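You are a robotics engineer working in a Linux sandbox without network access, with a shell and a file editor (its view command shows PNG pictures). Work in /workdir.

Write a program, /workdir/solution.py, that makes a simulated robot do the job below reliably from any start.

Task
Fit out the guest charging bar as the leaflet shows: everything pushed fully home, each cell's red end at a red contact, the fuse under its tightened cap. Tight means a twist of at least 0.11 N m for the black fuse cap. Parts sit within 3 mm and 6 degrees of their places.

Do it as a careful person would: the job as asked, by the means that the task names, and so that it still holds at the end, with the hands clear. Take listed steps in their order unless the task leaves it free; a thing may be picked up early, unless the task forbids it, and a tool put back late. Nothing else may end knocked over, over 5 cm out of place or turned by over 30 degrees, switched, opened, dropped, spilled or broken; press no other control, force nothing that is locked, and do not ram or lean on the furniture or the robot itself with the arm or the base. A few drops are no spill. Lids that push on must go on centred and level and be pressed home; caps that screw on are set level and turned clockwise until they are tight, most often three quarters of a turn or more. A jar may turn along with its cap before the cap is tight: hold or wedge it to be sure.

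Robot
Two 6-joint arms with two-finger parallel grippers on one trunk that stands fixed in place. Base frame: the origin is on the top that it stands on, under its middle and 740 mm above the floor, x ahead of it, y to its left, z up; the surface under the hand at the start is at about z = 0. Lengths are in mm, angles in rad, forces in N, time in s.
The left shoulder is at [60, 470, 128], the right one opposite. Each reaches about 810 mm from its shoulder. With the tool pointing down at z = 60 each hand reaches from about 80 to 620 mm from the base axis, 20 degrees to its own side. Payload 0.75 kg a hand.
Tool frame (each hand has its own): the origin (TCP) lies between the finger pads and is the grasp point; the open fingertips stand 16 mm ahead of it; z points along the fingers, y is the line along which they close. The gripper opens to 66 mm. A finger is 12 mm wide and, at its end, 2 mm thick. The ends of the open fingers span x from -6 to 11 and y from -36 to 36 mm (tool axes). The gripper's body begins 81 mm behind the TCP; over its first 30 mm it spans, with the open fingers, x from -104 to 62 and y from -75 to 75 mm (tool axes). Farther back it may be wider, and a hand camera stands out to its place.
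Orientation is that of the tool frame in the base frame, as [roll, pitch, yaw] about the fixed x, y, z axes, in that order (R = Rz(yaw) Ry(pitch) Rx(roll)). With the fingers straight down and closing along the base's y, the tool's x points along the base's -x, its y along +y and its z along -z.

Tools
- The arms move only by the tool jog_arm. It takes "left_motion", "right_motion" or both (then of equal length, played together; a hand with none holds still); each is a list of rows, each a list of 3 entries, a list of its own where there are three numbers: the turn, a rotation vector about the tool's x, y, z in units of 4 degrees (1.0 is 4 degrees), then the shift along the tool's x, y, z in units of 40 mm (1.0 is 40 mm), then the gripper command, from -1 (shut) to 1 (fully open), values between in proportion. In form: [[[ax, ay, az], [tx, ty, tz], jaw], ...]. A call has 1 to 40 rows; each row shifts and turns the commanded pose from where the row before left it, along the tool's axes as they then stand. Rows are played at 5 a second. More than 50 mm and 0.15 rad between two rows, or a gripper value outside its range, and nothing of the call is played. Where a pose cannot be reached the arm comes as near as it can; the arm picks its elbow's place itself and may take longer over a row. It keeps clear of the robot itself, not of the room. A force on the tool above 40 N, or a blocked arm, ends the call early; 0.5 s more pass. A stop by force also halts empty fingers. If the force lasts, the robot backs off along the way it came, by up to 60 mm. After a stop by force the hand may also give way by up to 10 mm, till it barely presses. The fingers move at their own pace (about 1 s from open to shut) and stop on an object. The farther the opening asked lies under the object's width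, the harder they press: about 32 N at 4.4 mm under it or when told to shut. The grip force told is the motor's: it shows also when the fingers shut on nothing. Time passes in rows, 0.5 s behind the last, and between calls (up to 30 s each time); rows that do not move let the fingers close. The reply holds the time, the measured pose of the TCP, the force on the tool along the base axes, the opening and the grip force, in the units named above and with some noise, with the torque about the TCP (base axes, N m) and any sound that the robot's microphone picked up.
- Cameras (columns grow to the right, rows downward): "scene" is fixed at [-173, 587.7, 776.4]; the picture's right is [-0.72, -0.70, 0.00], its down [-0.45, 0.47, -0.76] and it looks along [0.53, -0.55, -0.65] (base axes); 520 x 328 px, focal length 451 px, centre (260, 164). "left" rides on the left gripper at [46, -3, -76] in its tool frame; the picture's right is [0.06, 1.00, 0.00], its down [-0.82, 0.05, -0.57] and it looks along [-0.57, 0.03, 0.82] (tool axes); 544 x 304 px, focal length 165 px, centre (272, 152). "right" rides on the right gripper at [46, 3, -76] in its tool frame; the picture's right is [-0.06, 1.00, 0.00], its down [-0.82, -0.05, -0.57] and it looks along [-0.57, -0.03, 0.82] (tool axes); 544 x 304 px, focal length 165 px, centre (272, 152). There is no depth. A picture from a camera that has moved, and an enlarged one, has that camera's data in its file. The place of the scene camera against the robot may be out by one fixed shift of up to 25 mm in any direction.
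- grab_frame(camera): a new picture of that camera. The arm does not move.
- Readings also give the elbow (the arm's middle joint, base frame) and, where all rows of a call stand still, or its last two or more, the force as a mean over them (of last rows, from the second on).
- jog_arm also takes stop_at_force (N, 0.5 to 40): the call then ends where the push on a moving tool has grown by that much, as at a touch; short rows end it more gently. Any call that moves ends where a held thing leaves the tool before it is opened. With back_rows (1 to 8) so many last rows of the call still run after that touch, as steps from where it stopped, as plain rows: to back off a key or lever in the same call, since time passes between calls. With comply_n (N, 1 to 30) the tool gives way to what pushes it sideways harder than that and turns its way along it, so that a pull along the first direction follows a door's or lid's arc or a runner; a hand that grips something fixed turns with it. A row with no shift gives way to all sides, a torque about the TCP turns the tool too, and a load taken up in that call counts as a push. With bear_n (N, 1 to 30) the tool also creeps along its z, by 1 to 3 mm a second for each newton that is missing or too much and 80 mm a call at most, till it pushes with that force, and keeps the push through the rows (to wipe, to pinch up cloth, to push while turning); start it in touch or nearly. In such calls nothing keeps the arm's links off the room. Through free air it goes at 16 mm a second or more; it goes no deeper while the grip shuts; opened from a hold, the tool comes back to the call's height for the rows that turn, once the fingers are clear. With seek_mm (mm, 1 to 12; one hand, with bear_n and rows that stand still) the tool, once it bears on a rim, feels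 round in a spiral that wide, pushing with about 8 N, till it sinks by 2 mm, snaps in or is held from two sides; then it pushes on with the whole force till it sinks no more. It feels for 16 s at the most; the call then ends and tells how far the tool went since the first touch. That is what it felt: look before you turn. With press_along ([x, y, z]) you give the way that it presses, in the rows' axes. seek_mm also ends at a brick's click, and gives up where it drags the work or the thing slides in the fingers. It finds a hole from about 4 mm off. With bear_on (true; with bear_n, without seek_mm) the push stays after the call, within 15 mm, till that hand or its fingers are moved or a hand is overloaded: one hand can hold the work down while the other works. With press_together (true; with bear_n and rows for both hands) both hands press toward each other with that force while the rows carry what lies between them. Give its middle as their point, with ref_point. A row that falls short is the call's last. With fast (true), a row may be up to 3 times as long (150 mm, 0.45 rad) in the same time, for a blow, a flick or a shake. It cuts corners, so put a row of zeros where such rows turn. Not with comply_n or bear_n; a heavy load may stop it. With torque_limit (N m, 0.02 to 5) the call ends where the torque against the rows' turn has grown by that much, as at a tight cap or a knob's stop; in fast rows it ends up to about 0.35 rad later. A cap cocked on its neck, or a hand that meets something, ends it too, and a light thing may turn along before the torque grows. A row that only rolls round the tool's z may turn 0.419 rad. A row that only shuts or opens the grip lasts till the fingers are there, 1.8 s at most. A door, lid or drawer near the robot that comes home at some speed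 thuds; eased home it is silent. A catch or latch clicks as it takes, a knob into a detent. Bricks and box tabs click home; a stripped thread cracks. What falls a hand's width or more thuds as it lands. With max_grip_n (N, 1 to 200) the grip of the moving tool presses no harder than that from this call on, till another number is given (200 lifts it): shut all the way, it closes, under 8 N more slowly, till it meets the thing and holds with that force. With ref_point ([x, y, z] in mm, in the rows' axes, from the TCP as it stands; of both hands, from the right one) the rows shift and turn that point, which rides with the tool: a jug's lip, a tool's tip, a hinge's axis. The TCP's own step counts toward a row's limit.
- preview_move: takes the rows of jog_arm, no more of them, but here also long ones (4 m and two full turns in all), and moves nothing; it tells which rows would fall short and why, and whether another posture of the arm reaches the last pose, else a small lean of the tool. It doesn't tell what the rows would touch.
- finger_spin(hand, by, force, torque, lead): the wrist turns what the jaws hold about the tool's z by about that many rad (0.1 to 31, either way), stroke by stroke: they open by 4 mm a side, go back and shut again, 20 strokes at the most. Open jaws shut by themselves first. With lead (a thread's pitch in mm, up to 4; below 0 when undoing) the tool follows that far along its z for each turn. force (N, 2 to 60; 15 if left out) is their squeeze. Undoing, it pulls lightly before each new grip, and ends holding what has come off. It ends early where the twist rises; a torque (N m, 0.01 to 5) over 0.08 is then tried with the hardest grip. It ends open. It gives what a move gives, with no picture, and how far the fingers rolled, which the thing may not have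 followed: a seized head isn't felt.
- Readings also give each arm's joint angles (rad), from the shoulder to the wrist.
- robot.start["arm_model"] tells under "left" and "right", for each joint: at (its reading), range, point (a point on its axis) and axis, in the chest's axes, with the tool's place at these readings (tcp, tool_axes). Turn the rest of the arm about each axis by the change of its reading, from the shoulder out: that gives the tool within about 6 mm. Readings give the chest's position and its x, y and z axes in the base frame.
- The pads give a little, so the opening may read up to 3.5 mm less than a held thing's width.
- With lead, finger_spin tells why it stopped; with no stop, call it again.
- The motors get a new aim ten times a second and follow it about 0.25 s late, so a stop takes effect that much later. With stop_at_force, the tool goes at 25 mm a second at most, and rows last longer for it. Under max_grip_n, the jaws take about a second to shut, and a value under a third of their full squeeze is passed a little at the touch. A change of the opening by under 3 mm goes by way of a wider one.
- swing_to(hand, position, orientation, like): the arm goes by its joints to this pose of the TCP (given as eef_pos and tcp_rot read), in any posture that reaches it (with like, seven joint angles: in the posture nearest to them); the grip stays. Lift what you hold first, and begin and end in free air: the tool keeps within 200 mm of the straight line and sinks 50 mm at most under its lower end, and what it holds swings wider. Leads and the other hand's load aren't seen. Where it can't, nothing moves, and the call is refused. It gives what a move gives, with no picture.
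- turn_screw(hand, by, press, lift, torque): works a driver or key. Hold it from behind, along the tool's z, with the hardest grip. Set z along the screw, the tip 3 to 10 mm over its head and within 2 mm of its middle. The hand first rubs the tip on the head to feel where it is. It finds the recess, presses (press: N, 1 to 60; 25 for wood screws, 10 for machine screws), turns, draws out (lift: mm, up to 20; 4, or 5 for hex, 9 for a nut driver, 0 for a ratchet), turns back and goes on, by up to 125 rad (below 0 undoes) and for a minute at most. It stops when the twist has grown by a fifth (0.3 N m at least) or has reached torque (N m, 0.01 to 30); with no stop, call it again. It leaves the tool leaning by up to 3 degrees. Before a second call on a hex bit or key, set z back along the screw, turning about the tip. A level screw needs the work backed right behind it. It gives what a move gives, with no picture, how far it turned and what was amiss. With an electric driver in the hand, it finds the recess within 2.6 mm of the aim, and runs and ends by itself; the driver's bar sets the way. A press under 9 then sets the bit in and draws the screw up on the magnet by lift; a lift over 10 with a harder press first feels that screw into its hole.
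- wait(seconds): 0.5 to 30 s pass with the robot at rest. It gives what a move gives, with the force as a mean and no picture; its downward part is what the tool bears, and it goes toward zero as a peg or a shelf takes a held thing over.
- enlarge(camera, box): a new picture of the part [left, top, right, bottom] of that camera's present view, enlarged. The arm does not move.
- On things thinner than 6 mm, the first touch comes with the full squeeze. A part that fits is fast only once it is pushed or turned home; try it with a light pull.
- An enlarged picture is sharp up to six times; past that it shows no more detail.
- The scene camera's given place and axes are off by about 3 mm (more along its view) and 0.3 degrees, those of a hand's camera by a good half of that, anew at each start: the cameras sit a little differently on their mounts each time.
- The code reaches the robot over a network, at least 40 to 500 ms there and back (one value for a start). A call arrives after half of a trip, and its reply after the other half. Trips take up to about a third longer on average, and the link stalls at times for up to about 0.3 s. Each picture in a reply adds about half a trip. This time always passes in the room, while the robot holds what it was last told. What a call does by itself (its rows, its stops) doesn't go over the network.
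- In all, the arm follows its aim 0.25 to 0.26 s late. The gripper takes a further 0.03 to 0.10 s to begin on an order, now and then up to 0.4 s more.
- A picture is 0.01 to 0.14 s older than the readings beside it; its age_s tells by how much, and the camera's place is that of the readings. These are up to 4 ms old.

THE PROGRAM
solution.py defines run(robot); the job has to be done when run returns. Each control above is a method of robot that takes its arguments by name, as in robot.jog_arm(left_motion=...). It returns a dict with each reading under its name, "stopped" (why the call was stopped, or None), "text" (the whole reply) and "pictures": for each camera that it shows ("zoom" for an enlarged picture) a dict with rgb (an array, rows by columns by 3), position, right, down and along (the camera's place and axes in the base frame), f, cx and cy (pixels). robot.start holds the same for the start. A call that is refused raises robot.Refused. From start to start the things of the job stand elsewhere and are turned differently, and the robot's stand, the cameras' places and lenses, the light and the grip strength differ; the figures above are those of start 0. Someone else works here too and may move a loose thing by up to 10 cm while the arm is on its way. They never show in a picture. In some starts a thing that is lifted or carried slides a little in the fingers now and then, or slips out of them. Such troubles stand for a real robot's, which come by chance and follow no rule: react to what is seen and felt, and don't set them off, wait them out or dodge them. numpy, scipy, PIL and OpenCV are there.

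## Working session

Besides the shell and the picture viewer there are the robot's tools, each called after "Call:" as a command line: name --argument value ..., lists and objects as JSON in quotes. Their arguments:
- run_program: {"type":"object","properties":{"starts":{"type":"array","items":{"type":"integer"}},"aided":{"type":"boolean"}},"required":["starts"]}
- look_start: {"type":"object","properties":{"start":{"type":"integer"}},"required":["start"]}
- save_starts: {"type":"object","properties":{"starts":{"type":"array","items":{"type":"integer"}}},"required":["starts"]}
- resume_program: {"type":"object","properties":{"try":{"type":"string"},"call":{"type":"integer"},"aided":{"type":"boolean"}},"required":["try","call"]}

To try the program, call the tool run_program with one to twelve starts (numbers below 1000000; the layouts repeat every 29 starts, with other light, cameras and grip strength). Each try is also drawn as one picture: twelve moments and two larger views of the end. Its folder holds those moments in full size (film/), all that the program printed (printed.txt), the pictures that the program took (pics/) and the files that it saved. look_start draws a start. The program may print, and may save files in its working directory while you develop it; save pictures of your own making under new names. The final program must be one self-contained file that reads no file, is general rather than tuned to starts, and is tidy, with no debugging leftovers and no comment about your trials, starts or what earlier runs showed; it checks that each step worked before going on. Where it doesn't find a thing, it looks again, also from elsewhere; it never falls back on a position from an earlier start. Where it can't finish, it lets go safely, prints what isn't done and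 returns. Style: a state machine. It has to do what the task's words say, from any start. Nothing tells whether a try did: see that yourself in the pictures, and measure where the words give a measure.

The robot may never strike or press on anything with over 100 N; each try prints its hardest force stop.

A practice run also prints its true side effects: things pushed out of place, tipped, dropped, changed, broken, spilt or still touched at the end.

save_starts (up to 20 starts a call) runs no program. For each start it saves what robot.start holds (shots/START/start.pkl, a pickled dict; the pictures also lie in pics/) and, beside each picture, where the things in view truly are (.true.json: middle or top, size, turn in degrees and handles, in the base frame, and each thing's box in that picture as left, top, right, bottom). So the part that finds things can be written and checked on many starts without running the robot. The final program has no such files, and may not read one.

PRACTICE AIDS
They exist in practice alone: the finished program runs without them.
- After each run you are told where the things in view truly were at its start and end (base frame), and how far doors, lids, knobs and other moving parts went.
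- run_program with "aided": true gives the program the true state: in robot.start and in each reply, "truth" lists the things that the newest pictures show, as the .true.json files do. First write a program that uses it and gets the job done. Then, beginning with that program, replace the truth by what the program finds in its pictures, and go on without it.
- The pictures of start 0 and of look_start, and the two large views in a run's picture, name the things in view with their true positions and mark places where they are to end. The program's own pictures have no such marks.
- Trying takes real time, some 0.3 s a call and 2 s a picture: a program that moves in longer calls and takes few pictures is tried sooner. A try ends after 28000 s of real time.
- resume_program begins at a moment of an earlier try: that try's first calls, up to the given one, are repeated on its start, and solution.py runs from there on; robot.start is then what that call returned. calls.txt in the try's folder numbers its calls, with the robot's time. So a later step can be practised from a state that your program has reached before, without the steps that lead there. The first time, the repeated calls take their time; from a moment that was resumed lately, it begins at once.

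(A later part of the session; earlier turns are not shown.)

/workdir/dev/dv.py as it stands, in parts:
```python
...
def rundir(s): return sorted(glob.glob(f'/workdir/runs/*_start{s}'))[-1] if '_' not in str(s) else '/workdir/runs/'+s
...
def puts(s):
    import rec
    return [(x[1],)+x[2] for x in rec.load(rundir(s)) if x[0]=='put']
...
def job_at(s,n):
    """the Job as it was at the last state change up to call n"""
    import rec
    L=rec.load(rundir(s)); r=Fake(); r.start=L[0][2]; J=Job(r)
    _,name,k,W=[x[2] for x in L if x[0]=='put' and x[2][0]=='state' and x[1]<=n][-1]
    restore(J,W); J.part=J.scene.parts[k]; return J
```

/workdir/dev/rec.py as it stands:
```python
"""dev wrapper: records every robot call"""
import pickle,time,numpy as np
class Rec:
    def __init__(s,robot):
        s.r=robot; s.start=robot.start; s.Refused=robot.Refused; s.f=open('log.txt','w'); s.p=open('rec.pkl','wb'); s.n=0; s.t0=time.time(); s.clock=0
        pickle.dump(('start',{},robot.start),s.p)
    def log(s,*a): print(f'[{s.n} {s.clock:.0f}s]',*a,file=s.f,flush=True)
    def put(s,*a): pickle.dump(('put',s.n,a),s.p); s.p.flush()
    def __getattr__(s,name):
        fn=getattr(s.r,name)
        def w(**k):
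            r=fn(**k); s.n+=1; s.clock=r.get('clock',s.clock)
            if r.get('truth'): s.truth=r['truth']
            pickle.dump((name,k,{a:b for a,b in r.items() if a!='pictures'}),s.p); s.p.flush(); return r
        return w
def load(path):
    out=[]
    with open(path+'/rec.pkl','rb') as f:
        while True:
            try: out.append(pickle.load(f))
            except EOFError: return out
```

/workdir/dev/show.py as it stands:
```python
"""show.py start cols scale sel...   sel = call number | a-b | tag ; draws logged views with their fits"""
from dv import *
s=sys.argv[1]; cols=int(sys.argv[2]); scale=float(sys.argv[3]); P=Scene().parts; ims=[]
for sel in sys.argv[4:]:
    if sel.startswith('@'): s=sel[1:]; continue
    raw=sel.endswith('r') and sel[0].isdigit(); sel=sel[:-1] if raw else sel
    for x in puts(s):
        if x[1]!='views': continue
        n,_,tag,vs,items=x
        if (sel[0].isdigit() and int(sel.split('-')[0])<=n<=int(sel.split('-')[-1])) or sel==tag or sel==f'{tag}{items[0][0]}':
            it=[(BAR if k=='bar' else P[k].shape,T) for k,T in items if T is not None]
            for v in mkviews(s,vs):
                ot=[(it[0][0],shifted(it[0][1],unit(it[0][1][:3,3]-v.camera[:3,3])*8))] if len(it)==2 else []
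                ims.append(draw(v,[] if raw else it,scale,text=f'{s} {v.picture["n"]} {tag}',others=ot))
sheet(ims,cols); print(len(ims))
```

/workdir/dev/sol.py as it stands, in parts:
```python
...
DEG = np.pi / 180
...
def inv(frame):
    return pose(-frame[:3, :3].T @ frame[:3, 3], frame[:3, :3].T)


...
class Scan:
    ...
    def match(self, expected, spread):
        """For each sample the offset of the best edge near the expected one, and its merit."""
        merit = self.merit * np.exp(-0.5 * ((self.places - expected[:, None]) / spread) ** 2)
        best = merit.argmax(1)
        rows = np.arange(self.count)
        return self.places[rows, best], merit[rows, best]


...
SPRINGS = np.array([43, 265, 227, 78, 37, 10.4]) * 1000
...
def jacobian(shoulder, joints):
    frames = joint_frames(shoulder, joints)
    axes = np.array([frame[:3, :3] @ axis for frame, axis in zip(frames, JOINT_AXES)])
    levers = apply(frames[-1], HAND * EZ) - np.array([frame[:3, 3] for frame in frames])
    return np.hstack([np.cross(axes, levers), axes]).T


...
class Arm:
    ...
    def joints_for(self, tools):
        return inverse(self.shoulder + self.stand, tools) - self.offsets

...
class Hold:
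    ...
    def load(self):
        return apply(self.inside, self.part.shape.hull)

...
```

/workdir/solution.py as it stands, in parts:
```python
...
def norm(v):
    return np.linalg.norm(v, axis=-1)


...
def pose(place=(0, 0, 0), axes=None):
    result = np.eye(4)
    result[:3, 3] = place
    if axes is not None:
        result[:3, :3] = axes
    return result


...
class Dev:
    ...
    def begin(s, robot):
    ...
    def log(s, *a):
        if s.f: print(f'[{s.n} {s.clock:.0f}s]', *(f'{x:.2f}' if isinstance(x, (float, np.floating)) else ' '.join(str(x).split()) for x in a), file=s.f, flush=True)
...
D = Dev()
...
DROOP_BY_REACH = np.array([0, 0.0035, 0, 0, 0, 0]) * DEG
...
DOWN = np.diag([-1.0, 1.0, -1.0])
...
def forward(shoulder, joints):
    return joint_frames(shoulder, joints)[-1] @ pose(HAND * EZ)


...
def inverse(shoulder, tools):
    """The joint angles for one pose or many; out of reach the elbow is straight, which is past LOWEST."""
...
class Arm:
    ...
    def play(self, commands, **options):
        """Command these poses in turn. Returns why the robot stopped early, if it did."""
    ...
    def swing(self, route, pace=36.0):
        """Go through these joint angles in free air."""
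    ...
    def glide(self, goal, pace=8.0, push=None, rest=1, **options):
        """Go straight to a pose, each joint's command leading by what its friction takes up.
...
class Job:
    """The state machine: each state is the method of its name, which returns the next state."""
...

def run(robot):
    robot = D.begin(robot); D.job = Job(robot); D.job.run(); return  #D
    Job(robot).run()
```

```bash
cd /workdir/dev; cat > t_tmp.py <<'E'
from dv import *
A=pickle.load(open('/tmp/lead.pkl','rb'))
def show(k,a,b,js=(0,1,2,4)):
    for x in A[k]:
        if a<=x['n']<=b:
            tau=np.r_[x['F'],x['M']*1000]@jacobian(x['sh'],x['q'])/SPRINGS/DEG
            print(x['n'],len(x['C'])-1,' | '.join(f"dc {(x['C'][-1,j]-x['C'][0,j])/DEG:5.2f} dq {(x['q'][j]-x['q0'][j])/DEG:5.2f} ld {(x['C'][-1,j]-x['q'][j])/DEG:5.2f} t {-tau[j]:5.2f}" for j in js))
show('22r',273,279); print(); show('22r',224,231); print(); show('24l',286,292); print(); show('22r',142,147)
E
python3 t_tmp.py
```

```text
273 7 dc -0.45 dq -0.65 ld -0.29 t -0.41 | dc -0.06 dq  0.00 ld  0.03 t  0.62 | dc  9.01 dq  7.82 ld  1.16 t  0.59 | dc -8.61 dq -7.91 ld -0.52 t  1.17
275 6 dc  0.60 dq  0.33 ld -0.02 t  0.21 | dc  0.23 dq  0.03 ld  0.23 t  0.58 | dc  3.68 dq  4.63 ld  0.21 t  0.69 | dc -4.24 dq -4.95 ld  0.18 t  1.79
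276 3 dc  0.12 dq  0.11 ld -0.00 t -0.05 | dc -2.19 dq -0.01 ld -1.95 t  0.49 | dc  0.26 dq  0.45 ld  0.03 t  1.58 | dc  0.68 dq  0.13 ld  0.73 t  8.22
277 5 dc -0.38 dq  0.07 ld -0.45 t  0.04 | dc  3.03 dq  1.16 ld -0.09 t  0.61 | dc  1.69 dq  0.76 ld  0.96 t  0.62 | dc -2.91 dq -1.85 ld -0.33 t  1.23
278 3 dc -0.05 dq -0.12 ld -0.38 t -0.63 | dc -2.42 dq  0.03 ld -2.54 t  0.33 | dc  0.69 dq  0.75 ld  0.90 t  1.45 | dc -0.44 dq -0.53 ld -0.24 t  7.44
279 3 dc  0.11 dq -0.00 ld -0.27 t -0.41 | dc -0.15 dq -0.15 ld -2.53 t  0.05 | dc  0.09 dq  0.34 ld  0.65 t  0.82 | dc  0.13 dq -0.07 ld -0.04 t  4.84

224 6 dc -0.03 dq  0.11 ld -0.06 t  0.40 | dc  0.66 dq  0.84 ld  0.05 t  0.66 | dc  7.81 dq  6.59 ld  1.13 t  0.67 | dc -8.35 dq -8.08 ld -0.59 t  1.23
226 5 dc -0.34 dq  0.02 ld -0.43 t -0.20 | dc -1.63 dq  0.00 ld -1.58 t  0.46 | dc  3.07 dq  2.46 ld  1.74 t  1.06 | dc -3.44 dq -3.03 ld -1.00 t  4.34
227 4 dc -0.04 dq  0.01 ld -0.48 t -0.53 | dc  1.57 dq  0.11 ld -0.12 t  0.22 | dc  1.00 dq  1.30 ld  1.44 t  0.04 | dc -0.50 dq -0.76 ld -0.74 t -0.65
228 3 dc -0.04 dq -0.05 ld -0.47 t -0.20 | dc -1.63 dq -0.11 ld -1.64 t  0.38 | dc  0.42 dq  0.62 ld  1.24 t  1.00 | dc  0.47 dq -0.02 ld -0.25 t  4.69
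229 5 dc  0.28 dq  0.06 ld -0.25 t  0.16 | dc  2.76 dq  1.13 ld -0.01 t  0.60 | dc  2.21 dq  2.08 ld  1.36 t  0.61 | dc -3.21 dq -2.78 ld -0.69 t  1.01
230 3 dc -0.18 dq -0.03 ld -0.40 t  0.15 | dc -2.46 dq  0.10 ld -2.57 t -0.09 | dc  0.06 dq  0.19 ld  1.23 t  0.61 | dc  0.27 dq -0.06 ld -0.36 t  4.18
231 3 dc  0.07 dq  0.02 ld -0.34 t  0.03 | dc -0.23 dq -0.10 ld -2.70 t -0.66 | dc -0.71 dq -0.10 ld  0.62 t -0.27 | dc  0.14 dq  0.22 ld -0.44 t  1.05

286 7 dc -0.13 dq -0.23 ld -0.25 t -0.12 | dc -0.33 dq  0.17 ld  0.19 t  0.46 | dc 10.24 dq  8.33 ld  1.32 t  0.31 | dc -10.12 dq -9.39 ld -0.86 t -0.12
288 5 dc  0.58 dq  0.36 ld -0.04 t  0.07 | dc  1.49 dq  1.07 ld  0.60 t  0.62 | dc  1.42 dq  2.16 ld  0.58 t  0.52 | dc -1.89 dq -2.40 ld -0.35 t  0.57
289 3 dc -0.33 dq -0.10 ld -0.27 t  0.20 | dc  0.36 dq  0.53 ld  0.43 t -0.41 | dc -1.09 dq -0.57 ld  0.06 t -1.30 | dc  0.66 dq  0.48 ld -0.17 t -6.32
290 5 dc -0.05 dq -0.01 ld -0.32 t -0.82 | dc  0.64 dq  0.97 ld  0.10 t  0.54 | dc  2.88 dq  1.49 ld  1.46 t  0.42 | dc -3.29 dq -2.66 ld -0.80 t  0.26
291 3 dc -0.03 dq -0.10 ld -0.24 t  0.20 | dc -2.27 dq  0.03 ld -2.20 t  0.34 | dc  0.60 dq  0.41 ld  1.65 t  1.30 | dc -0.27 dq -0.18 ld -0.89 t  6.34
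292 3 dc  0.25 dq  0.03 ld -0.02 t  0.46 | dc -0.16 dq -0.05 ld -2.31 t -0.02 | dc  0.27 dq  0.54 ld  1.38 t  0.77 | dc -0.06 dq -0.11 ld -0.85 t  4.68

142 7 dc  0.81 dq  0.90 ld -0.21 t  0.33 | dc -0.52 dq -0.01 ld -0.24 t  0.38 | dc 10.17 dq  9.18 ld  1.10 t  0.36 | dc -7.97 dq -7.58 ld -0.60 t  0.26
144 5 dc  0.30 dq  0.31 ld -0.22 t  2.83 | dc -2.47 dq -0.09 ld -2.62 t  0.27 | dc  4.29 dq  3.68 ld  1.70 t  1.35 | dc -3.78 dq -3.11 ld -1.26 t  6.41
145 5 dc  0.51 dq  0.51 ld -0.22 t  2.48 | dc -0.37 dq -0.93 ld -2.06 t  0.18 | dc  3.96 dq  4.80 ld  0.85 t  1.33 | dc -3.95 dq -4.60 ld -0.61 t  6.35
146 3 dc -0.30 dq -0.03 ld -0.49 t -1.28 | dc  2.17 dq -0.09 ld  0.19 t -0.41 | dc -1.21 dq -0.11 ld -0.25 t -1.22 | dc  0.75 dq  0.12 ld  0.02 t -4.79
147 3 dc  0.08 dq  0.02 ld -0.43 t -1.33 | dc  0.21 dq  0.10 ld  0.30 t -0.38 | dc -0.47 dq -0.63 ld -0.08 t -1.30 | dc  0.15 dq  0.44 ld -0.27 t -5.36
```

```bash
cd /workdir/dev; cat > t_tmp.py <<'E'
from dv import *
import rec
A=pickle.load(open('/tmp/lead.pkl','rb')); R=[]
for s in (11,14,15,16,17,18,19,20,21,22,23,24):
    J=job_at(s,300); L=[x for x in rec.load(rundir(s)) if x[0]!='put']
    V={v[0]:v for x in puts(s) if x[1]=='views' and x[2]=='near' for v in x[3]}
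    for a in J.rig.arms:
        Q=[]
        for x in A[f'{s}{a.side[0]}']:
            if x['n']+1 in V and x['n']>60 and len(x['C'])<10:
                q=a.joints_for(V[x['n']+1][3]@inv(a.mount)); d=(q-x['q'])/DEG
                if np.abs(d).max()<3: Q.append(np.r_[d*np.sign(x['q']-x['q0']),L[x['n']+1][2].get('clock',0)-L[x['n']][2]['clock']])
        if Q: print(s,a.side,len(Q),np.median(Q,0),np.max(Q,0)[1:3])
E
python3 t_tmp.py
```

```text
11 left 7 [  -0.03   -0.02   -0.05   -0.01    0.05    0.02 -680.  ] [0.05 0.22]
11 right 5 [   0.07   -0.19    0.37   -0.05    0.2    -0.04 -385.1 ] [0.16 0.46]
14 left 6 [  -0.     -0.01   -0.1     0.01   -0.04   -0.   -863.85] [0.05 0.07]
14 right 8 [   0.      0.1    -0.1     0.01   -0.02   -0.1  -515.8 ] [0.27 0.17]
15 left 7 [  -0.     -0.09    0.03   -0.03   -0.06   -0.07 -708.5 ] [0.08 0.33]
15 right 9 [   0.02   -0.04   -0.09   -0.03   -0.07   -0.03 -401.3 ] [0.39 0.84]
16 left 10 [  -0.01    0.13    0.01    0.     -0.15   -0.07 -704.65] [0.37 0.69]
16 right 6 [  -0.04    0.23   -0.21   -0.1    -0.15    0.13 -405.85] [0.37 0.67]
17 left 9 [  -0.01    0.03   -0.06    0.04   -0.01   -0.08 -839.6 ] [0.24 0.19]
17 right 9 [   0.04   -0.24   -0.26    0.02   -0.28    0.11 -575.9 ] [0.3  0.59]
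18 left 4 [   0.05    0.01   -0.01    0.01    0.06   -0.03 -730.1 ] [0.08 0.28]
18 right 10 [   0.02   -0.08    0.09    0.01   -0.01   -0.   -505.65] [0.08 0.48]
19 left 7 [   0.02    0.08    0.03    0.03    0.01   -0.16 -820.3 ] [0.09 0.13]
19 right 9 [  -0.03   -0.14    0.11    0.01   -0.07    0.03 -429.3 ] [0.13 0.32]
20 left 8 [   0.01   -0.01   -0.03    0.01   -0.04   -0.04 -665.65] [0.15 0.09]
20 right 4 [  -0.     -0.12    0.19   -0.03    0.08   -0.05 -393.25] [0.18 0.51]
21 left 6 [   0.01    0.07   -0.07    0.05   -0.01   -0.08 -758.75] [0.12 0.16]
21 right 6 [  -0.05    0.15   -0.3    -0.03   -0.09   -0.05 -502.55] [ 0.22 -0.05]
22 left 9 [   0.02    0.21   -0.21   -0.03   -0.04    0.02 -820.6 ] [0.59 1.1 ]
22 right 8 [  -0.01    0.01    0.06    0.02    0.01    0.03 -541.3 ] [0.43 0.32]
23 left 8 [  -0.      0.36   -0.15    0.1    -0.13    0.03 -865.75] [0.62 0.99]
23 right 9 [  -0.03    0.01    0.24    0.04    0.14   -0.02 -592.1 ] [0.22 0.49]
24 left 14 [   0.16   -0.09   -0.22    0.44   -0.15    0.25 -960.3 ] [0.28 0.53]
24 right 8 [   0.05    0.15   -0.14    0.03   -0.21   -0.04 -470.95] [0.44 0.83]
```

```bash
cd /workdir/dev; cp ../solution.py /tmp/sol_021.py; cat build.py; python3 - <<'E'
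s=open('/workdir/solution.py').read()
s=s[:s.index('def run(robot):')]+'''
def run(robot):
    robot = D.begin(robot); D.job = J = Job(robot); a = J.rig.arms[1]
    def show(tag, goal):
        q = a.joints_for(goal); D.log(tag, "err", ((a.joints - q) / DEG).round(2), "lead", ((inverse(a.shoulder, a.commanded) - a.joints) / DEG).round(2)[[1, 2, 4]], "xyz", (a.tool - goal)[:3, 3].round(1), f"{D.clock:.1f}")
    for x, y in ((478, -82), (280, -110)):
        for release in (0, 1):
            a.swing([a.joints_for(pose((x - 60, y - 60, 290), DOWN)), a.joints_for(pose((x, y, 215), DOWN))]); a.sag = np.zeros(6)
            for z in (170, 152, 155, 150):
                goal = pose((x, y, z), DOWN); sag = a.sag.copy(); a.glide(goal); a.sag = sag; show(f"glide {x} {z} rel{release}", goal)
                if release:
                    reach = norm(goal[:2, 3] - a.shoulder[:2])
                    a.play([forward(a.shoulder, a.joints_for(goal) - DROOP_BY_REACH * (reach - 290))]); show("   rel ", goal)
                for k in range(3 - release):
                    a.play([a.commanded] * (1 if k < 2 - release else 8)); show("   hold", goal)
'''
open('/workdir/solution.py','w').write(s)
E
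```

```text
"""build.py [out] [final]: lines ending in #D and files named *dev.py are left out of a final build"""
import glob,sys
final=len(sys.argv)>2
src=''.join(open(f).read() for f in sorted(glob.glob('/workdir/dev/src/*.py')) if not(final and f.endswith('dev.py'))).rstrip()+'\n'
if final: src=''.join(l for l in src.splitlines(True) if not l.rstrip().endswith('#D'))
open(sys.argv[1] if len(sys.argv)>1 else '/workdir/dev/sol.py','w').write(src)
if not final: open('/workdir/dev/sol.py','w').write(src)
```

Call:
run_program --starts '[22]'

```text
start 22: the program ran to its end; ended at 111 s after 68 calls; force stops 0; side effects: none; picture: runs/022_start22/film.png
truly, at the start (base frame, mm): white usb charger middle [345.0, 225.0, 28.0], turned 90.0 degrees; black usb charger middle [518.0, 145.0, 21.0], turned -90.0 degrees; red travel adaptor middle [398.0, 100.0, 29.0], turned 90.0 degrees; silver battery charger middle [464.0, 337.0, 29.0], turned 117.0 degrees; green blanking plug middle [342.0, -58.0, 14.0], turned -90.0 degrees; yellow night light middle [376.0, 335.0, 30.0], turned -129.0 degrees; teal mini fan middle [466.0, 135.0, 55.0], turned 90.0 degrees; blue flat-pin charger middle [348.0, -164.0, 28.0], turned 31.0 degrees; purple cell middle [440.0, -85.0, 35.0], turned -90.0 degrees; purple cell middle [478.0, -85.0, 35.0], turned 90.0 degrees; black fuse cap middle [462.0, -223.0, 13.0], turned 142.0 degrees; plug block middle [428.0, 60.0, 18.0], turned -90.0 degrees; charging bar leaflet middle [629.0, 40.0, 133.0], turned -90.0 degrees; thumb screw middle [318.0, 413.0, 19.0], turned 90.0 degrees; blue disc middle [290.0, -370.0, 16.0], turned -70.0 degrees; thumb screw middle [362.0, 413.0, 19.0], turned 90.0 degrees
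truly, at the end (base frame, mm): white usb charger middle [345.0, 225.0, 28.0], turned 90.0 degrees; black usb charger middle [518.0, 145.0, 21.0], turned -90.0 degrees; red travel adaptor middle [398.0, 100.0, 29.0], turned 90.0 degrees; silver battery charger middle [464.0, 337.0, 29.0], turned 117.0 degrees; green blanking plug middle [342.0, -58.0, 14.0], turned -90.0 degrees; yellow night light middle [376.0, 335.0, 30.0], turned -129.0 degrees; teal mini fan middle [466.0, 135.0, 55.0], turned 90.0 degrees; blue flat-pin charger middle [348.0, -164.0, 28.0], turned 31.0 degrees; purple cell middle [440.0, -85.0, 35.0], turned -90.0 degrees; purple cell middle [478.0, -85.0, 35.0], turned 90.0 degrees; black fuse cap middle [462.0, -223.0, 13.0], turned 142.0 degrees; plug block middle [428.0, 60.0, 18.0], turned -90.0 degrees; blue disc middle [290.0, -370.0, 16.0], turned -70.0 degrees; yellow disc middle [420.0, -370.0, 13.0], turned -70.0 degrees; thumb screw middle [318.0, 413.0, 19.0], turned 90.0 degrees; thumb screw middle [362.0, 413.0, 19.0], turned 90.0 degrees
```

```bash
cd /workdir; cp /tmp/sol_021.py solution.py; cut -d' ' -f3- runs/022_start22/log.txt | cut -c1-140
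```

```text
glide 478 170 rel0 err [-0.24 -3.6 8.15 0.19 -4.4 -0.39] lead [ 3.7 -8.15 4.22] xyz [ -7.9 -9.7 -10. ] 5.0
hold err [-0.23 -3.65 8.26 0.19 -4.47 -0.37] lead [ 3.75 -8.26 4.29] xyz [ -8. -9.6 -10.1] 6.0
hold err [-0.23 -3.69 8.36 0.19 -4.53 -0.37] lead [ 3.79 -8.36 4.35] xyz [ -8. -9.6 -10.2] 7.0
hold err [-0.23 -3.42 7.87 0.27 -4.22 -0.35] lead [ 3.51 -7.87 4.04] xyz [ -8.2 -9.4 -10.4] 9.4
glide 478 152 rel0 err [-0.15 -4.86 8.73 0.18 -4.41 -0.3 ] lead [ 4.96 -8.73 4.23] xyz [-5.2 -6. 2.3] 11.0
hold err [-0.17 -4.69 8.56 0.17 -4.34 -0.33] lead [ 4.78 -8.56 4.16] xyz [-4.9 -6.1 1.4] 11.9
hold err [-0.18 -4.8 8.81 0.22 -4.51 -0.32] lead [ 4.9 -8.81 4.33] xyz [-4.9 -6. 1.3] 12.9
hold err [-0.17 -4.34 8.1 0.18 -4.47 -0.32] lead [ 4.43 -8.1 4.29] xyz [-3.9 -5. 0.3] 15.3
glide 478 155 rel0 err [-0.14 -2.87 5.1 0.25 -2.46 0.14] lead [ 2.96 -5.1 2.64] xyz [-5.6 -6. 0.3] 16.7
hold err [-0.11 -3.22 5.78 0.17 -2.87 0.15] lead [ 3.32 -5.78 3.05] xyz [-5.6 -5.9 0.4] 17.7
hold err [-0.11 -3.22 5.78 0.17 -2.87 0.15] lead [ 3.32 -5.78 3.05] xyz [-5.6 -5.9 0.4] 18.7
hold err [-0.09 -2.9 5.14 0.17 -2.54 0.17] lead [ 3. -5.14 2.72] xyz [-5.6 -5.7 0.5] 21.0
glide 478 150 rel0 err [-0.08 -1.58 2.57 0.17 -1.37 0. ] lead [ 1.68 -2.57 1.19] xyz [-3.8 -3.8 0.9] 22.6
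hold err [-0.07 -1.06 1.51 0.17 -0.83 0.01] lead [ 1.16 -1.51 0.65] xyz [-3.8 -3.7 1. ] 23.6
hold err [-0.1 -2.03 3.42 0.26 -1.85 0.01] lead [ 2.12 -3.42 1.67] xyz [-3.8 -3.7 1.1] 24.6
hold err [-0.08 -1.82 3.02 0.26 -1.65 -0.08] lead [ 1.92 -3.02 1.47] xyz [-3.9 -3.5 1.1] 26.9
glide 478 170 rel1 err [-0.01 -4.44 7.29 0.15 -2.83 0.31] lead [ 4.54 -7.29 2.65] xyz [-12.7 -11.2 2.4] 31.3
rel err [-0.02 -3.45 4.1 0.27 -1.28 0.28] lead [ 2.47 -4.1 1.28] xyz [-12.5 -10.7 8.4] 32.3
hold err [ 0.02 -4.4 5.48 0.19 -1.96 0.29] lead [ 3.42 -5.48 1.96] xyz [-13. -11. 10.8] 33.3
hold err [ 0.02 -4.47 5.65 0.19 -2.05 0.29] lead [ 3.49 -5.65 2.05] xyz [-13. -11. 10.7] 35.6
glide 478 152 rel1 err [ 0.05 -3.59 5.76 -0.01 -2.31 0.37] lead [ 3.69 -5.76 2.13] xyz [-7. -5.9 4.6] 37.8
rel err [ 0.02 -2.66 6.29 0.1 -2.38 0.31] lead [ 1.68 -6.29 2.38] xyz [-7.3 -6.1 -7.1] 38.8
hold err [ 0.04 -2.88 6.57 0.11 -2.53 0.38] lead [ 1.9 -6.57 2.53] xyz [-7.5 -6. -6.4] 39.8
hold err [ 0.02 -3.48 7.57 0.11 -3.09 0.37] lead [ 2.5 -7.57 3.09] xyz [-7.5 -6.2 -5.5] 42.2
glide 478 155 rel1 err [ 0.03 -4.22 6.73 0.16 -2.65 0.29] lead [ 2.17 -6.73 2.47] xyz [-8.7 -6.9 5.5] 43.8
rel err [ 0.05 -4.12 6.5 0.2 -2.55 0.32] lead [ 3.14 -6.5 2.55] xyz [-8.8 -6.6 5.7] 45.0
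hold err [ 0.05 -4.07 6.37 0.2 -2.48 0.32] lead [ 3.09 -6.37 2.48] xyz [-8.8 -6.6 5.8] 45.9
hold err [ 0.02 -4.43 7.06 0.29 -2.89 0.32] lead [ 3.45 -7.06 2.89] xyz [-8.8 -6.6 5.9] 48.3
glide 478 150 rel1 err [ 0.04 -2.97 6.2 -0.01 -2.52 0.35] lead [ 3.06 -6.2 2.34] xyz [-6.3 -5.4 -3.4] 49.9
rel err [ 0.08 -3.51 3.51 0.01 -0.96 0.4 ] lead [ 2.53 -3.51 0.96] xyz [-7.4 -5.8 15.2] 50.9
hold err [ 0.04 -3.29 2.92 0.1 -0.67 0.39] lead [ 2.31 -2.92 0.67] xyz [-7.3 -5.8 15.9] 51.9
hold err [ 0.05 -4.22 4.73 0.11 -1.71 0.29] lead [ 3.24 -4.73 1.71] xyz [-7.3 -5.6 16.1] 54.3
glide 280 170 rel0 err [ 0.49 -0.78 -0.42 -0.2 1.32 0.72] lead [ 1.24 0.75 -1.5 ] xyz [-4.3 -1.5 7.9] 60.4
hold err [ 0.44 -0.75 -0.4 -0.11 1.33 0.66] lead [ 1.21 0.73 -1.51] xyz [-4.3 -1.6 7.6] 61.4
hold err [ 0.48 -0.73 -0.35 -0.14 1.31 0.7 ] lead [ 1.18 0.68 -1.49] xyz [-4.5 -1.6 7.2] 62.4
hold err [ 0.46 -0.76 -0.15 -0.14 1.14 0.68] lead [ 1.22 0.48 -1.32] xyz [-4.5 -1.9 6.4] 64.8
glide 280 152 rel0 err [ 0.46 -0.75 -0.53 -0.21 1.39 0.7 ] lead [ 1.2 0.86 -1.57] xyz [-3.8 -1.1 8.2] 66.7
hold err [ 0.47 -0.76 -0.43 -0.21 1.31 0.71] lead [ 1.21 0.76 -1.49] xyz [-3.9 -1.2 7.8] 67.7
hold err [ 0.44 -0.74 -0.36 -0.11 1.28 0.66] lead [ 1.2 0.69 -1.46] xyz [-4.1 -1.3 7.3] 68.7
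hold err [ 0.42 -0.68 -0.31 -0.14 1.22 0.65] lead [ 1.14 0.64 -1.4 ] xyz [-3.9 -1.4 6.6] 71.1
glide 280 155 rel0 err [ 0.36 -0.57 -0.12 -0.11 0.87 0.58] lead [ 1.02 -0.21 -1.05] xyz [-3.4 -1.2 4.8] 72.5
hold err [ 0.33 -0.61 -0.06 -0.05 0.75 0.54] lead [ 1.06 -0.27 -0.93] xyz [-3.3 -1.1 4.8] 73.4
hold err [ 0.32 -0.59 -0.12 -0.05 0.78 0.54] lead [ 1.04 -0.21 -0.96] xyz [-3.2 -1. 4.9] 74.4
hold err [ 0.37 -0.56 -0.17 -0.15 0.75 0.6 ] lead [ 1.01 -0.16 -0.93] xyz [-3. -0.7 5. ] 76.8
glide 280 150 rel0 err [ 0.38 -0.66 -0.23 -0.11 1.06 0.49] lead [ 1.11 0.56 -1.24] xyz [-3.6 -1.3 6. ] 78.4
hold err [ 0.38 -0.67 -0.15 -0.11 1. 0.49] lead [ 1.13 0.48 -1.18] xyz [-3.7 -1.4 5.7] 79.4
hold err [ 0.39 -0.69 -0.08 -0.11 0.95 0.5 ] lead [ 1.15 0.41 -1.13] xyz [-3.8 -1.5 5.5] 80.4
hold err [ 0.41 -0.67 -0.02 -0.14 0.91 0.52] lead [ 1.12 0.35 -1.09] xyz [-3.9 -1.6 5. ] 82.7
glide 280 170 rel1 err [ 0.48 -0.76 -0.35 -0.17 1.05 0.82] lead [ 1.21 0.68 -1.23] xyz [-4. -0.9 7.4] 88.2
rel err [ 0.41 -0.74 -0.32 -0.2 1.05 0.75] lead [ 0.28 0.32 -1.05] xyz [-3.5 -1.3 7.1] 89.1
hold err [ 0.4 -0.75 -0.3 -0.2 1.05 0.74] lead [ 0.29 0.3 -1.05] xyz [-3.5 -1.4 7.1] 90.1
hold err [ 0.45 -0.79 -0.24 -0.29 0.97 0.8 ] lead [ 0.33 0.24 -0.97] xyz [-3.5 -1.4 7.1] 92.5
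glide 280 152 rel1 err [ 0.51 -1.08 -0.02 -0.3 0.82 0.88] lead [ 1.53 0.35 -1. ] xyz [-4. -1.4 8. ] 94.4
rel err [ 0.46 -1.05 -0.02 -0.05 0.94 0.78] lead [ 0.59 0.02 -0.94] xyz [-4.6 -1.5 7.8] 95.4
hold err [ 0.46 -1.05 -0.04 -0.05 0.95 0.78] lead [ 0.59 0.04 -0.95] xyz [-4.6 -1.5 7.9] 96.4
hold err [ 0.43 -1.04 -0.1 -0.05 1. 0.76] lead [ 0.58 0.1 -1. ] xyz [-4.4 -1.5 8.1] 98.8
glide 280 155 rel1 err [ 0.36 -0.88 0.23 -0.05 0.52 0.69] lead [ 1.34 -0.56 -0.7 ] xyz [-3.8 -1.5 5.3] 100.2
rel err [ 0.34 -0.97 0.35 -0.05 0.7 0.67] lead [ 0.51 -0.35 -0.7 ] xyz [-4.3 -2.6 5.3] 101.2
hold err [ 0.37 -0.91 0.22 -0.21 0.8 0.72] lead [ 0.45 -0.22 -0.8 ] xyz [-3.9 -2.6 5.5] 102.2
hold err [ 0.35 -0.89 0.07 -0.15 0.85 0.58] lead [ 0.43 -0.07 -0.85] xyz [-3.7 -2.1 6.2] 104.5
glide 280 150 rel1 err [ 0.37 -0.79 -0.28 -0.13 0.95 0.71] lead [ 1.24 0.61 -1.13] xyz [-3.2 -0.9 7.2] 106.1
rel err [ 0.34 -0.82 -0.21 -0.16 1.18 0.63] lead [ 0.36 0.21 -1.18] xyz [-3.5 -2. 7.1] 107.2
hold err [ 0.36 -0.88 -0.13 -0.12 0.98 0.65] lead [ 0.42 0.13 -0.98] xyz [-3.6 -1.6 7.1] 108.1
hold err [ 0.34 -0.89 -0.12 -0.12 0.97 0.63] lead [ 0.43 0.12 -0.97] xyz [-3.5 -1.7 7.1] 110.5
```

```bash
cd /workdir/dev; cat > st_set.py <<'E'
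import sys,glob,re,numpy as np
np.set_printoptions(precision=2,suppress=True,linewidth=200)
def arrs(l): return [np.array(x.replace(',',' ').split(),float) for x in re.findall(r'\[([-\d. ,e]+)\]',l)]
G=[];P=[];N={}
for f in sorted(sum((glob.glob(f'/workdir/runs/{r}_*/log.txt') for r in sys.argv[1:]),[])):
    last=0
    for l in open(f):
        m=re.match(r'\[(\d+)',l)
        if not m: continue
        n=int(m[1])
        if ' leg ' in l: t=arrs(l)[0]; sg=1 if 'left' in l else -1; reach=np.hypot(t[0]-60,t[1]-sg*470)
        if 'miss 0' in l: G.append(np.r_[reach,arrs(l)[0],n-last])
        if '== INSERT' in l: name=l.split()[4]+l.split()[5][:1]; N.setdefault(name,[]).append(0); pb=None
        if ' peck ' in l:
            a=arrs(l)
            if pb is None or (a[1]!=pb).any(): P.append(np.r_[np.hypot(*(a[1][:2]-a[0])),np.hypot(*(a[2][:2]-a[0])),'IN' in l]); N[name][-1]+=1
            pb=a[1]
        last=n
G=np.array(G);P=np.array(P)
for lo,hi in ((0,400),(400,500),(500,560),(560,900)):
    g=G[(G[:,0]>lo)&(G[:,0]<=hi)]
    if len(g): print('reach',lo,hi,len(g),'xy',np.percentile(np.hypot(g[:,1],g[:,2]),[50,90,100]),'z',np.percentile(abs(g[:,3]),[50,90,100]),'calls',g[:,4].mean().round(1))
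print('pecks',len(P),'before',np.percentile(P[:,0],[50,90,100]),'after',np.percentile(P[:,1],[50,90,100]))
for k,v in N.items(): print(' ',k,*v,end=';')
E
python3 st_set.py 021
```

```text
reach 0 400 47 xy [0.65 2.55 3.28] z [0.52 4.52 6.76] calls 1.8
reach 400 500 65 xy [0.53 1.01 2.36] z [0.54 1.29 4.01] calls 1.9
reach 500 560 38 xy [0.69 1.7  3.21] z [0.92 2.73 4.51] calls 2.3
reach 560 900 26 xy [0.53 1.31 1.65] z [0.66 2.09 3.4 ] calls 2.1
pecks 184 before [0.51 1.13 2.5 ] after [0.92 2.41 7.11]
  fusec 3 1 1 1 1 2 1 1 1 1 2 1 4 2 2 2 2 2 1 1 1 1 6 1 1;  greenb 1 1 1 1 1 1 1 1 1 1 1 1;  silverb 1 1 1 1 3 1 1 1 5 1 1 1;  purplec 1 1 1 1 1 1 1 1 1 1 1 1 1 1 1 1 1 1 1 1 1 1 1 1;  redt 1 1 1 1 1 1 1 1 1 1 1 1;  blackU 1 1 1 1 1 1 1 1 1 1 1 1;  whiteU 1 1 1 1 1 1 1 1 1 1 1 1;  bluef 1 1 1 1 12 1 1 1 1 1 1 1;  tealm 1 1 1 1 2 1 1 1 1 2 1 1;  yellown 1 1 1 1 3 3 1 1 1 1 1;
```

```bash
cd /workdir/dev; python3 show.py 23 3 0.8 166 171 @17 371 376 @15 240 245; grep -A14 "met something" ../runs/021_start23/log.txt | grep -E "leg|miss|locat" | cut -c1-170;  grep -A16 "met something" ../runs/021_start17/log.txt | grep -E "leg|miss|locat" | cut -c1-170; grep -A16 "did not close" ../runs/021_start15/log.txt | grep -E "leg|miss|locat" | cut -c1-170
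```

```text
9
[180 440s] located [ 296.4 -183.7 14.3 48.9 1.1 -87.4] [0.68 0.68 0.68] 1.00 moved [ 0.2 1.3 1.5 0.7 -0.2 -0.2]
[180 440s] leg right w 26 tilt 60.00 tool [ 286.1 -184.6 36.5 -178.9 11.1 2.8] goal [ 231.3 -208.2 40. 0. 0. 90. ] True
[186 460s] miss 18 [-1.09 -0.43 1.25] [2.2, 3.2, 6.5]
[189 465s] miss 0 [-0.67 0.8 0.41] [4.1, 2.2, -4.5]
[190 468s] opening 25.40 of 26 miss [-0.19 -0.23 -0.23] 8.10
[191 470s] opening 25.00 of 26 miss [ 0.08 0.38 -0.73] 31.30
[387 823s] located [526.7 243.5 13. 90. -0. 15.6] [0.75 0.75 0.75] 1.00 moved [-0.3 -0.2 0.1 0.1 0.1 0.1]
[387 823s] leg left w 38 tilt 110.00 tool [532.4 223.1 23.3 180. 20. 105.6] goal [ 182.7 74.8 13. 90. 0. -120. ] False
[393 842s] miss 18 [ 0.72 -0.86 -0.33] [-6.0, 1.8, 2.1]
[396 847s] miss 0 [-1.1 -0.56 -0.27] [-6.7, 5.1, 2.9]
[397 848s] opening 37.60 of 38 miss [0.55 0.27 0.27] 8.10
[398 850s] opening 36.90 of 38 miss [0.54 1.17 0.47] 31.00
[256 464s] located [ 438.1 -156.5 35.8 90. 22.5 178.3] [0.65 0.65 0.64] 0.96 moved [ 0.6 0.3 0.2 0.4 -0. 5.4]
[256 464s] leg right w 14.40 tilt -90.00 tool [ 439.1 -175.3 47.7 -172.5 0. 88.3] goal [ 164.4 -250. 7.2 90. 30. -90. ] False
[262 479s] miss 18 [ 0.14 -0.87 -2.37] [2.0, 0.7, 4.0]
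[263 480s] miss 0 [-0.46 0.07 -0.87] [1.8, 1.9, 4.3]
[264 482s] opening 13.80 of 14.40 miss [-0.03 -1.03 -0.06] 6.70
[265 483s] opening 13.20 of 14.40 miss [-0.13 -0.83 0.14] 26.70
```

View /tmp/m.jpg

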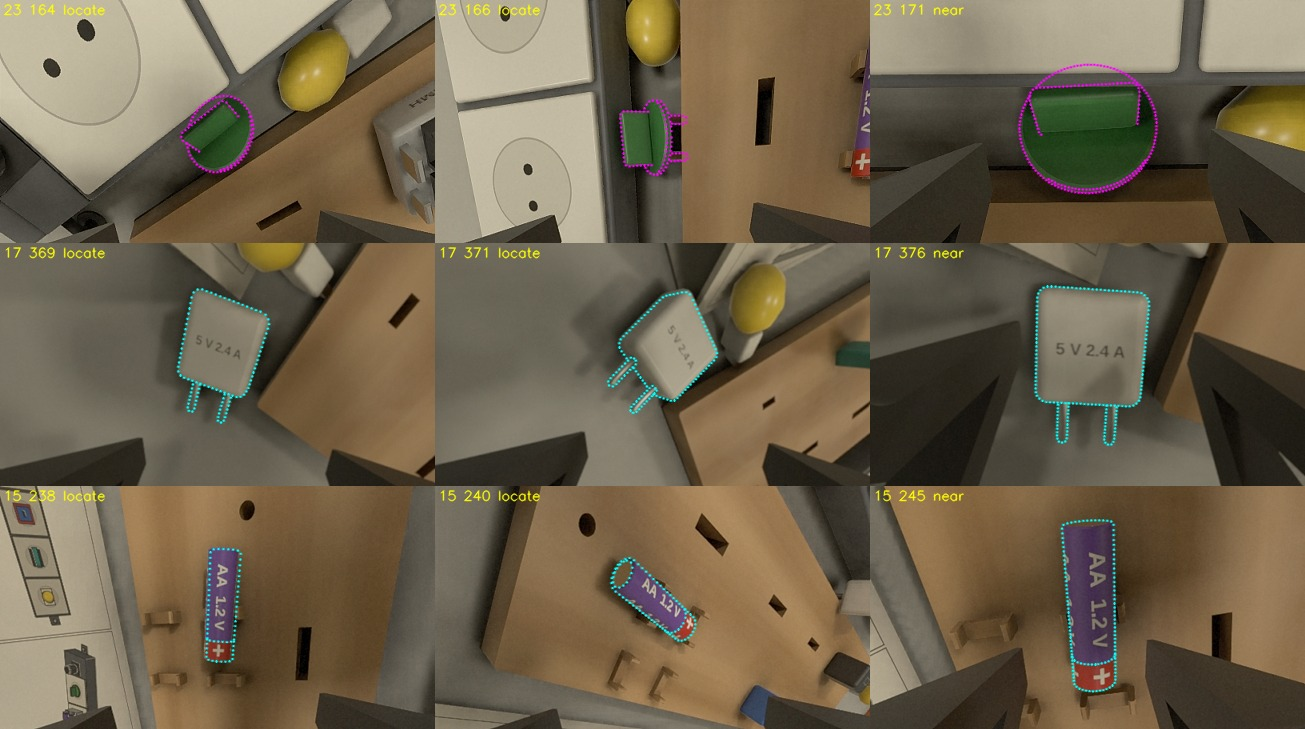

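```bash
cd /workdir; for s in 11 14 15 16 17 18 19 20 21 22 23 24; do echo -n "$s: "; awk '/== PRESS teal/{f=1} /== RELEASE/{f=0} f' runs/021_start$s/log.txt | grep -E "press|eased" | tail -2 | cut -d' ' -f3- | tr '\n' ' '; grep "check teal" runs/021_start$s/log.txt | sed 's/.*fan//; s/\].*/]/' | tr '\n' ' '; echo; done; for s in 14 16; do grep "check green" runs/021_start$s/log.txt | cut -c1-100; done;  for s in 17 20; do grep "check purple" runs/021_start$s/log.txt | cut -c1-100; done; grep "check yellow" runs/021_start{14,17}/log.txt | cut -c1-140; ls runs/021_start14
```

```text
11: press 16 [0.49 1.89 0.18] [-0.4 -0.7 -0.3] [6.2, -13.5, 18.3] eased [0.69 1.89 0.38] [-2.0, 0.7, -2.4]  [ 0.3 0.9 0.4 0.4 -0.8 -1.1]  [ 0.7 0. -0.8 -0.3 -0. -0.1] 
14: press 24 [-0.14 1.63 -0.33] [-1.1 -0.2 0.4] [13.2, -27.1, 21.3] eased [-0.03 1.34 -0.11] [3.2, -8.4, -1.3]  [ 0.1 1.7 0.6 -1.6 -0.5 -1.4]  [ 0.4 0.6 -0.2 -2. 0. -0.9] 
15: press 24 [ 0.14 0.25 -0.29] [-0.9 0.4 0.4] [13.4, -19.6, 22.4] eased [ 0.81 0.26 -0.11] [-1.7, 2.8, -2.8]  [ 0.4 1.3 0.9 -0.4 -0.5 -1.4]  [ 0.4 0.3 -0.5 -1.2 0.5 -0.8] 
16: press 24 [-0.33 0.66 0.41] [-0.5 -0.2 -0.1] [8.8, -12.1, 22.0] eased [-0.33 0.65 0.62] [0.5, -0.8, -5.2]  [0.3 1.2 0.4 0.4 0.1 0.5]  [ 0.6 0.2 -0.7 -0.7 0.8 1.6] 
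17: press 16 [-1.68 2.08 0.49] [ 0.4 -0.2 0.7] [9.7, -11.6, 17.4] eased [-1.94 2.08 0.58] [-2.1, 1.9, -7.2]  [ 0.6 1.1 1.4 1.2 -0.9 -0.4]  [ 0.4 0.1 -0.7 0.2 0.5 0.5]  [ 0.5 0.1 -0.6 0.1 1. 0.2] 
18: press 16 [ 0.37 -1.3 -0.11] [ 0.5 -0.1 0.4] [5.9, 11.6, 15.1] eased [ 0.84 -1.41 0.07] [1.6, 3.1, 0.1]  [-0. -0.8 0.2 -0.5 0.1 0.5]  [ 0.6 -0.8 -0.9 0.5 0.7 1.2] 
19: press 16 [-0.25 2.48 -0.31] [ 0. 0.3 -0.7] [9.5, -14.2, 15.3] eased [-0.05 2.54 -0.11] [0.7, -2.4, -1.0]  [ 0.5 1.1 0.7 0.7 -0.8 -1.6]  [ 0.5 0.2 -0.7 -0.4 0.5 -0.7] 
20: press 16 [ 0.02 1. -0.43] [ 0.2 -0.1 0.9] [7.8, -6.6, 15.0] eased [-0. 0.84 -0.26] [-0.2, 1.0, -1.1]  [ 0.5 0.5 0.7 1.1 -0.1 -0.3]  [ 0.9 -0.4 -0.9 0.3 1. 0.9] 
21: press 16 [-0.63 0.09 0.77] [-0.4 0.6 -0.4] [6.0, -9.4, 19.7] eased [-0.29 0.2 0.99] [1.5, -1.4, 3.0]  [ 0.6 1.1 1.1 0.9 0.1 -0.6]  [ 0.4 -0. -0.6 -0.3 1.2 0.3] 
22: press 16 [-0.13 -0.31 0.37] [-1. -0.9 -0.1] [-0.9, -1.9, 26.7] eased [-0.34 -0.22 0.47] [1.2, -2.9, -0.9]  [-0.1 -0.9 1.6 0.4 -0.1 0.5]  [ 0.6 -0.5 -1. 0. 0.3 1.1] 
23: press 16 [-0.26 -1.2 0.67] [0.6 0.1 0.3] [10.0, 26.7, 18.9] eased [-0.44 -1.05 0.84] [1.2, 4.2, -0.8]  [-0. -0.8 0.2 -0.3 0. 0.3]  [ 0.5 -0.8 -0.8 0.8 0.5 0.7] 
24: press 24 [-2.29 -4.92 0.89] [-0. 0.3 0.6] [1.6, 1.9, 1.0] eased [-2.19 -4.72 0.99] [-0.3, -4.0, -8.0]  [-0. -1.5 0.9 2.6 -0.9 0.7] 
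[176 449s] check green blanking plug [ 0. 0.5 -0. 1.9 0.1 1.4] 0.77 159.84 0.99 of 1.20
[466 1078s] check green blanking plug [ 0.6 -0.2 -0.6 3.3 1.5 1.1] 0.72 166.66 1.00 of 4.50
[180 362s] check green blanking plug [ 0. 0.5 -1.3 1.4 -0.2 0.7] 0.78 177.55 0.97 of 4.50
[541 959s] check green blanking plug [ 0.6 -0.1 -0.9 2.8 1.5 0.7] 0.74 165.24 1.00 of 4.50
[275 616s] check purple cell [-0.2 -0.6 1.4 -1.1 -0. 0.3] 0.57 125.10 0.68 of 4.50
[303 666s] check purple cell [-0.3 -0.4 1.3 -0.8 -0. 0.4] 0.65 125.54 0.81 of 4.50
[666 1382s] check purple cell [ 0.2 -0.3 0.1 -0.6 0. -0.9] 0.64 117.65 0.72 of 4.50
[666 1382s] check purple cell [-0.4 -0.1 0.6 -0.1 0. -0.1] 0.61 118.88 0.90 of 4.50
[246 477s] check purple cell [-0.4 -0.4 1. -1.4 -0. 0.6] 0.67 138.53 0.87 of 4.50
[276 528s] check purple cell [-0.1 -0.5 3.4 -0.4 0. -0.3] 0.63 126.88 0.80 of 4.50
[481 865s] check purple cell [ 0. -0.4 -0.2 -0.7 0. -0.4] 0.70 114.84 0.93 of 4.50
[481 865s] check purple cell [-0.4 -0.1 2.4 0.5 0. -0.6] 0.64 134.49 0.82 of 4.50
runs/021_start14/log.txt:[459 1060s] check yellow night light [-0.7 -0.4 1. -0.1 2.3 -0.1] 0.71 156.92 0.98 of 4.50
runs/021_start14/log.txt:[461 1063s] check yellow night light [ 0.5 -0.5 0.8 0.7 3.1 0.3] 0.78 137.68 1.00 of 4.50
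runs/021_start17/log.txt:[632 1313s] check yellow night light [0.4 0.5 3. 2.5 5.2 0. ] 0.76 148.78 0.98 of 4.50
runs/021_start17/log.txt:[634 1320s] check yellow night light [ 0.4 -1.2 2.7 6.4 6.1 -0.2] 0.78 138.15 1.00 of 4.50
runs/021_start17/log.txt:[636 1323s] check yellow night light [-0.1 -0.6 2.1 6.6 6.6 1.2] 0.73 153.23 0.99 of 3.00
runs/021_start17/log.txt:[662 1374s] check yellow night light [-0.8 0.2 -0.4 -1.3 2.6 -1.7] 0.73 149.60 1.00 of 1.20
runs/021_start17/log.txt:[664 1378s] check yellow night light [ 0.2 0.4 -0.2 -0.9 -1.6 -0.2] 0.75 136.37 1.00 of 4.50
calls.txt
film
film.png
log.txt
pics
printed.txt
rec.pkl
solution.py
```

```bash
cd /workdir; awk '$1=="[262"{f=1} $1=="[277"||$1=="[280"{f=0} f' runs/021_start20/log.txt | cut -c1-150; grep "leg" runs/021_start20/log.txt | sed -n 5,7p | cut -c1-170; echo; awk '/== INSERT yellow/{f=1} /== INSPECT/{f=0} f' runs/021_start17/log.txt | cut -c1-150;  grep "leg" runs/021_start17/log.txt | tail -2 | cut -c1-170; echo; awk '/== INSERT teal/{f=1} /== CHOOSE/{f=0} f' runs/021_start24/log.txt | cut -c1-150
```

```text
[220 433s] leg right w 14.40 tilt 105.00 tool [ 476.1 -35.2 45.9 -172.7 14.9 -88.4] goal [293.3 31.3 73.2 90. 0. 179.7] True
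[250 482s] leg right w 14.40 tilt 90.00 tool [434.7 -36.7 45.3 174.2 -0. 90. ] goal [268.3 31.4 73.2 90. -30. 179.7] True
[280 535s] leg left w 38 tilt -0.00 tool [393.5 152.2 47. 179.9 0. -0.4] goal [281.2 119.3 40. 0. 0. 89.7] True

[609 1276s] == INSERT yellow night light cpu 134
[611 1279s] in hand [ 0.1 -0.1 -0.4 0. 0. -0.1] 0.55 152.12
[611 1279s] base [ 2.18 -1.46 -0.74] total [ 2.2 -1.5 -0.7 0.3 0. 0.3] 0.66 86.37
[611 1279s] offset [-1.06 -2.26 15.57] [-1.4 -0.6 -1.3]
[615 1287s] peck [0. 0.] [-0.15 -0.18 11.11] [ 1.28 -2.24 8.98] out [-2.5, 1.9, 17.5]
[619 1293s] peck [0. 0.38] [-0.54 0.98 11.23] [ 3.01 -2.99 8.96] out [1.6, 2.0, 15.8]
[621 1295s] in hand [-0. -0.2 -0.7 0.2 0.1 -0.1] 0.55 150.05
[621 1295s] base [-0.3 -0.96 -0.55] total [ 1.9 -2.4 -1.3 0.4 -0.1 0.5] 0.69 88.66
[621 1295s] offset [ 0.93 1.39 16.39] [-0.2 0.2 -0.1]
[625 1302s] peck [ 0.19 -0.57] [ 0.27 -0.52 10.92] [-0.1 -2.77 4.9 ] IN [3.0, 0.0, 10.2]
[626 1302s] slid [ 1. -0.1 -3.3 -1.2 6.9 -0.5] 1.65
[626 1302s] in hand [ 1. -0.1 -3.3 -1.2 6.9 -0.5] 0.62 137.98
[626 1302s] base [0.74 0.54 0.19] total [ 2.6 -1.9 -1.1 0. 0.1 0.2] 0.61 67.27
[626 1302s] offset [0.11 0.8 4.74] [6.4 0.6 1.7]
[626 1302s] == PRESS yellow night light cpu 136
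[627 1306s] HEARD snap
[627 1306s] press 8 [-1.04 1.19 2.04] [6.7 1.3 1.9] [-3.0, 2.7, 16.0]
[628 1307s] press 16 [3.16 1.32 0.3 ] [7.2 1.5 3.4] [-2.9, 4.7, 25.9]
[629 1309s] eased [3. 1.19 0.62] [-1.4, 3.0, -1.6]
[629 1309s] == RELEASE yellow night light cpu 136
[631 1313s] == CHECK yellow night light cpu 136
[632 1313s] base [ 2.53 -3.3 -2.05] total [ 2.5 -3.3 -2.1 -0. -0. 0.1] 0.54 63.08
[632 1313s] check yellow night light [0.4 0.5 3. 2.5 5.2 0. ] 0.76 148.78 0.98 of 4.50
[632 1313s] == CHOOSE yellow night light cpu 136
[594 1243s] leg left w 28 tilt 70.00 tool [ 539.4 178.8 44.1 179.6 19.3 -180. ] goal [285.3 195.7 80. 0. 0. -89.9] True
[640 1331s] leg left w 28 tilt 20.00 tool [289.3 190.3 128.8 178. 11.8 147.1] goal [285.3 195.7 80. 0. 0. 90.1] True

[436 813s] == INSERT teal mini fan cpu 89
[438 816s] in hand [-0.4 -0.1 1. 0.3 0.2 0.2] 0.63 134.61
[438 816s] base [ 0.27 0.5 -0.48] total [ 0.9 1.7 -2. -0.1 0. -0.2] 0.84 124.94
[438 816s] offset [ 0.83 -1.94 16.48] [-0.5 -0.4 0.2]
[442 822s] peck [0. 0.] [ 0.74 1.84 15.77] [-0.62 -0.05 4.15] IN [2.0, 5.0, 8.9]
[443 822s] in hand [ 0.6 0. -1.3 -0. -0.1 -0.4] 0.65 125.69
[443 822s] base [ 0.58 0.41 -0.17] total [ 1.4 2.1 -2.2 0.1 0.2 -0.2] 0.88 91.54
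[443 822s] offset [ 0.03 -0.7 5.42] [ 0.1 -0.2 0.4]
[443 822s] == PRESS teal mini fan cpu 90
[444 824s] press 8 [-1.52 -2.33 2.4 ] [ 0.1 -0. 0.7] [1.9, 9.7, 11.7]
[445 825s] HEARD snap
[445 825s] press 16 [-1.95 -3.35 0.4 ] [0.1 0.2 0.7] [7.7, 21.1, 20.9]
[446 827s] STOPPED stopped in row 4 (right hand): the force on the tool passed its limit at 40 N (the readings are from after the stop); the commanded
[446 827s] press 24 [-2.29 -4.92 0.89] [-0. 0.3 0.6] [1.6, 1.9, 1.0]
[447 828s] eased [-2.19 -4.72 0.99] [-0.3, -4.0, -8.0]
[447 828s] == RELEASE teal mini fan cpu 90
[449 833s] == CHECK teal mini fan cpu 90
[450 833s] base [ 0.82 0.24 -2.11] total [ 0.8 0.2 -2.1 0. -0.1 -0.1] 0.83 120.53
[450 833s] check teal mini fan [-0. -1.5 0.9 2.6 -0.9 0.7] 0.83 132.06 1.00 of 4.50
```

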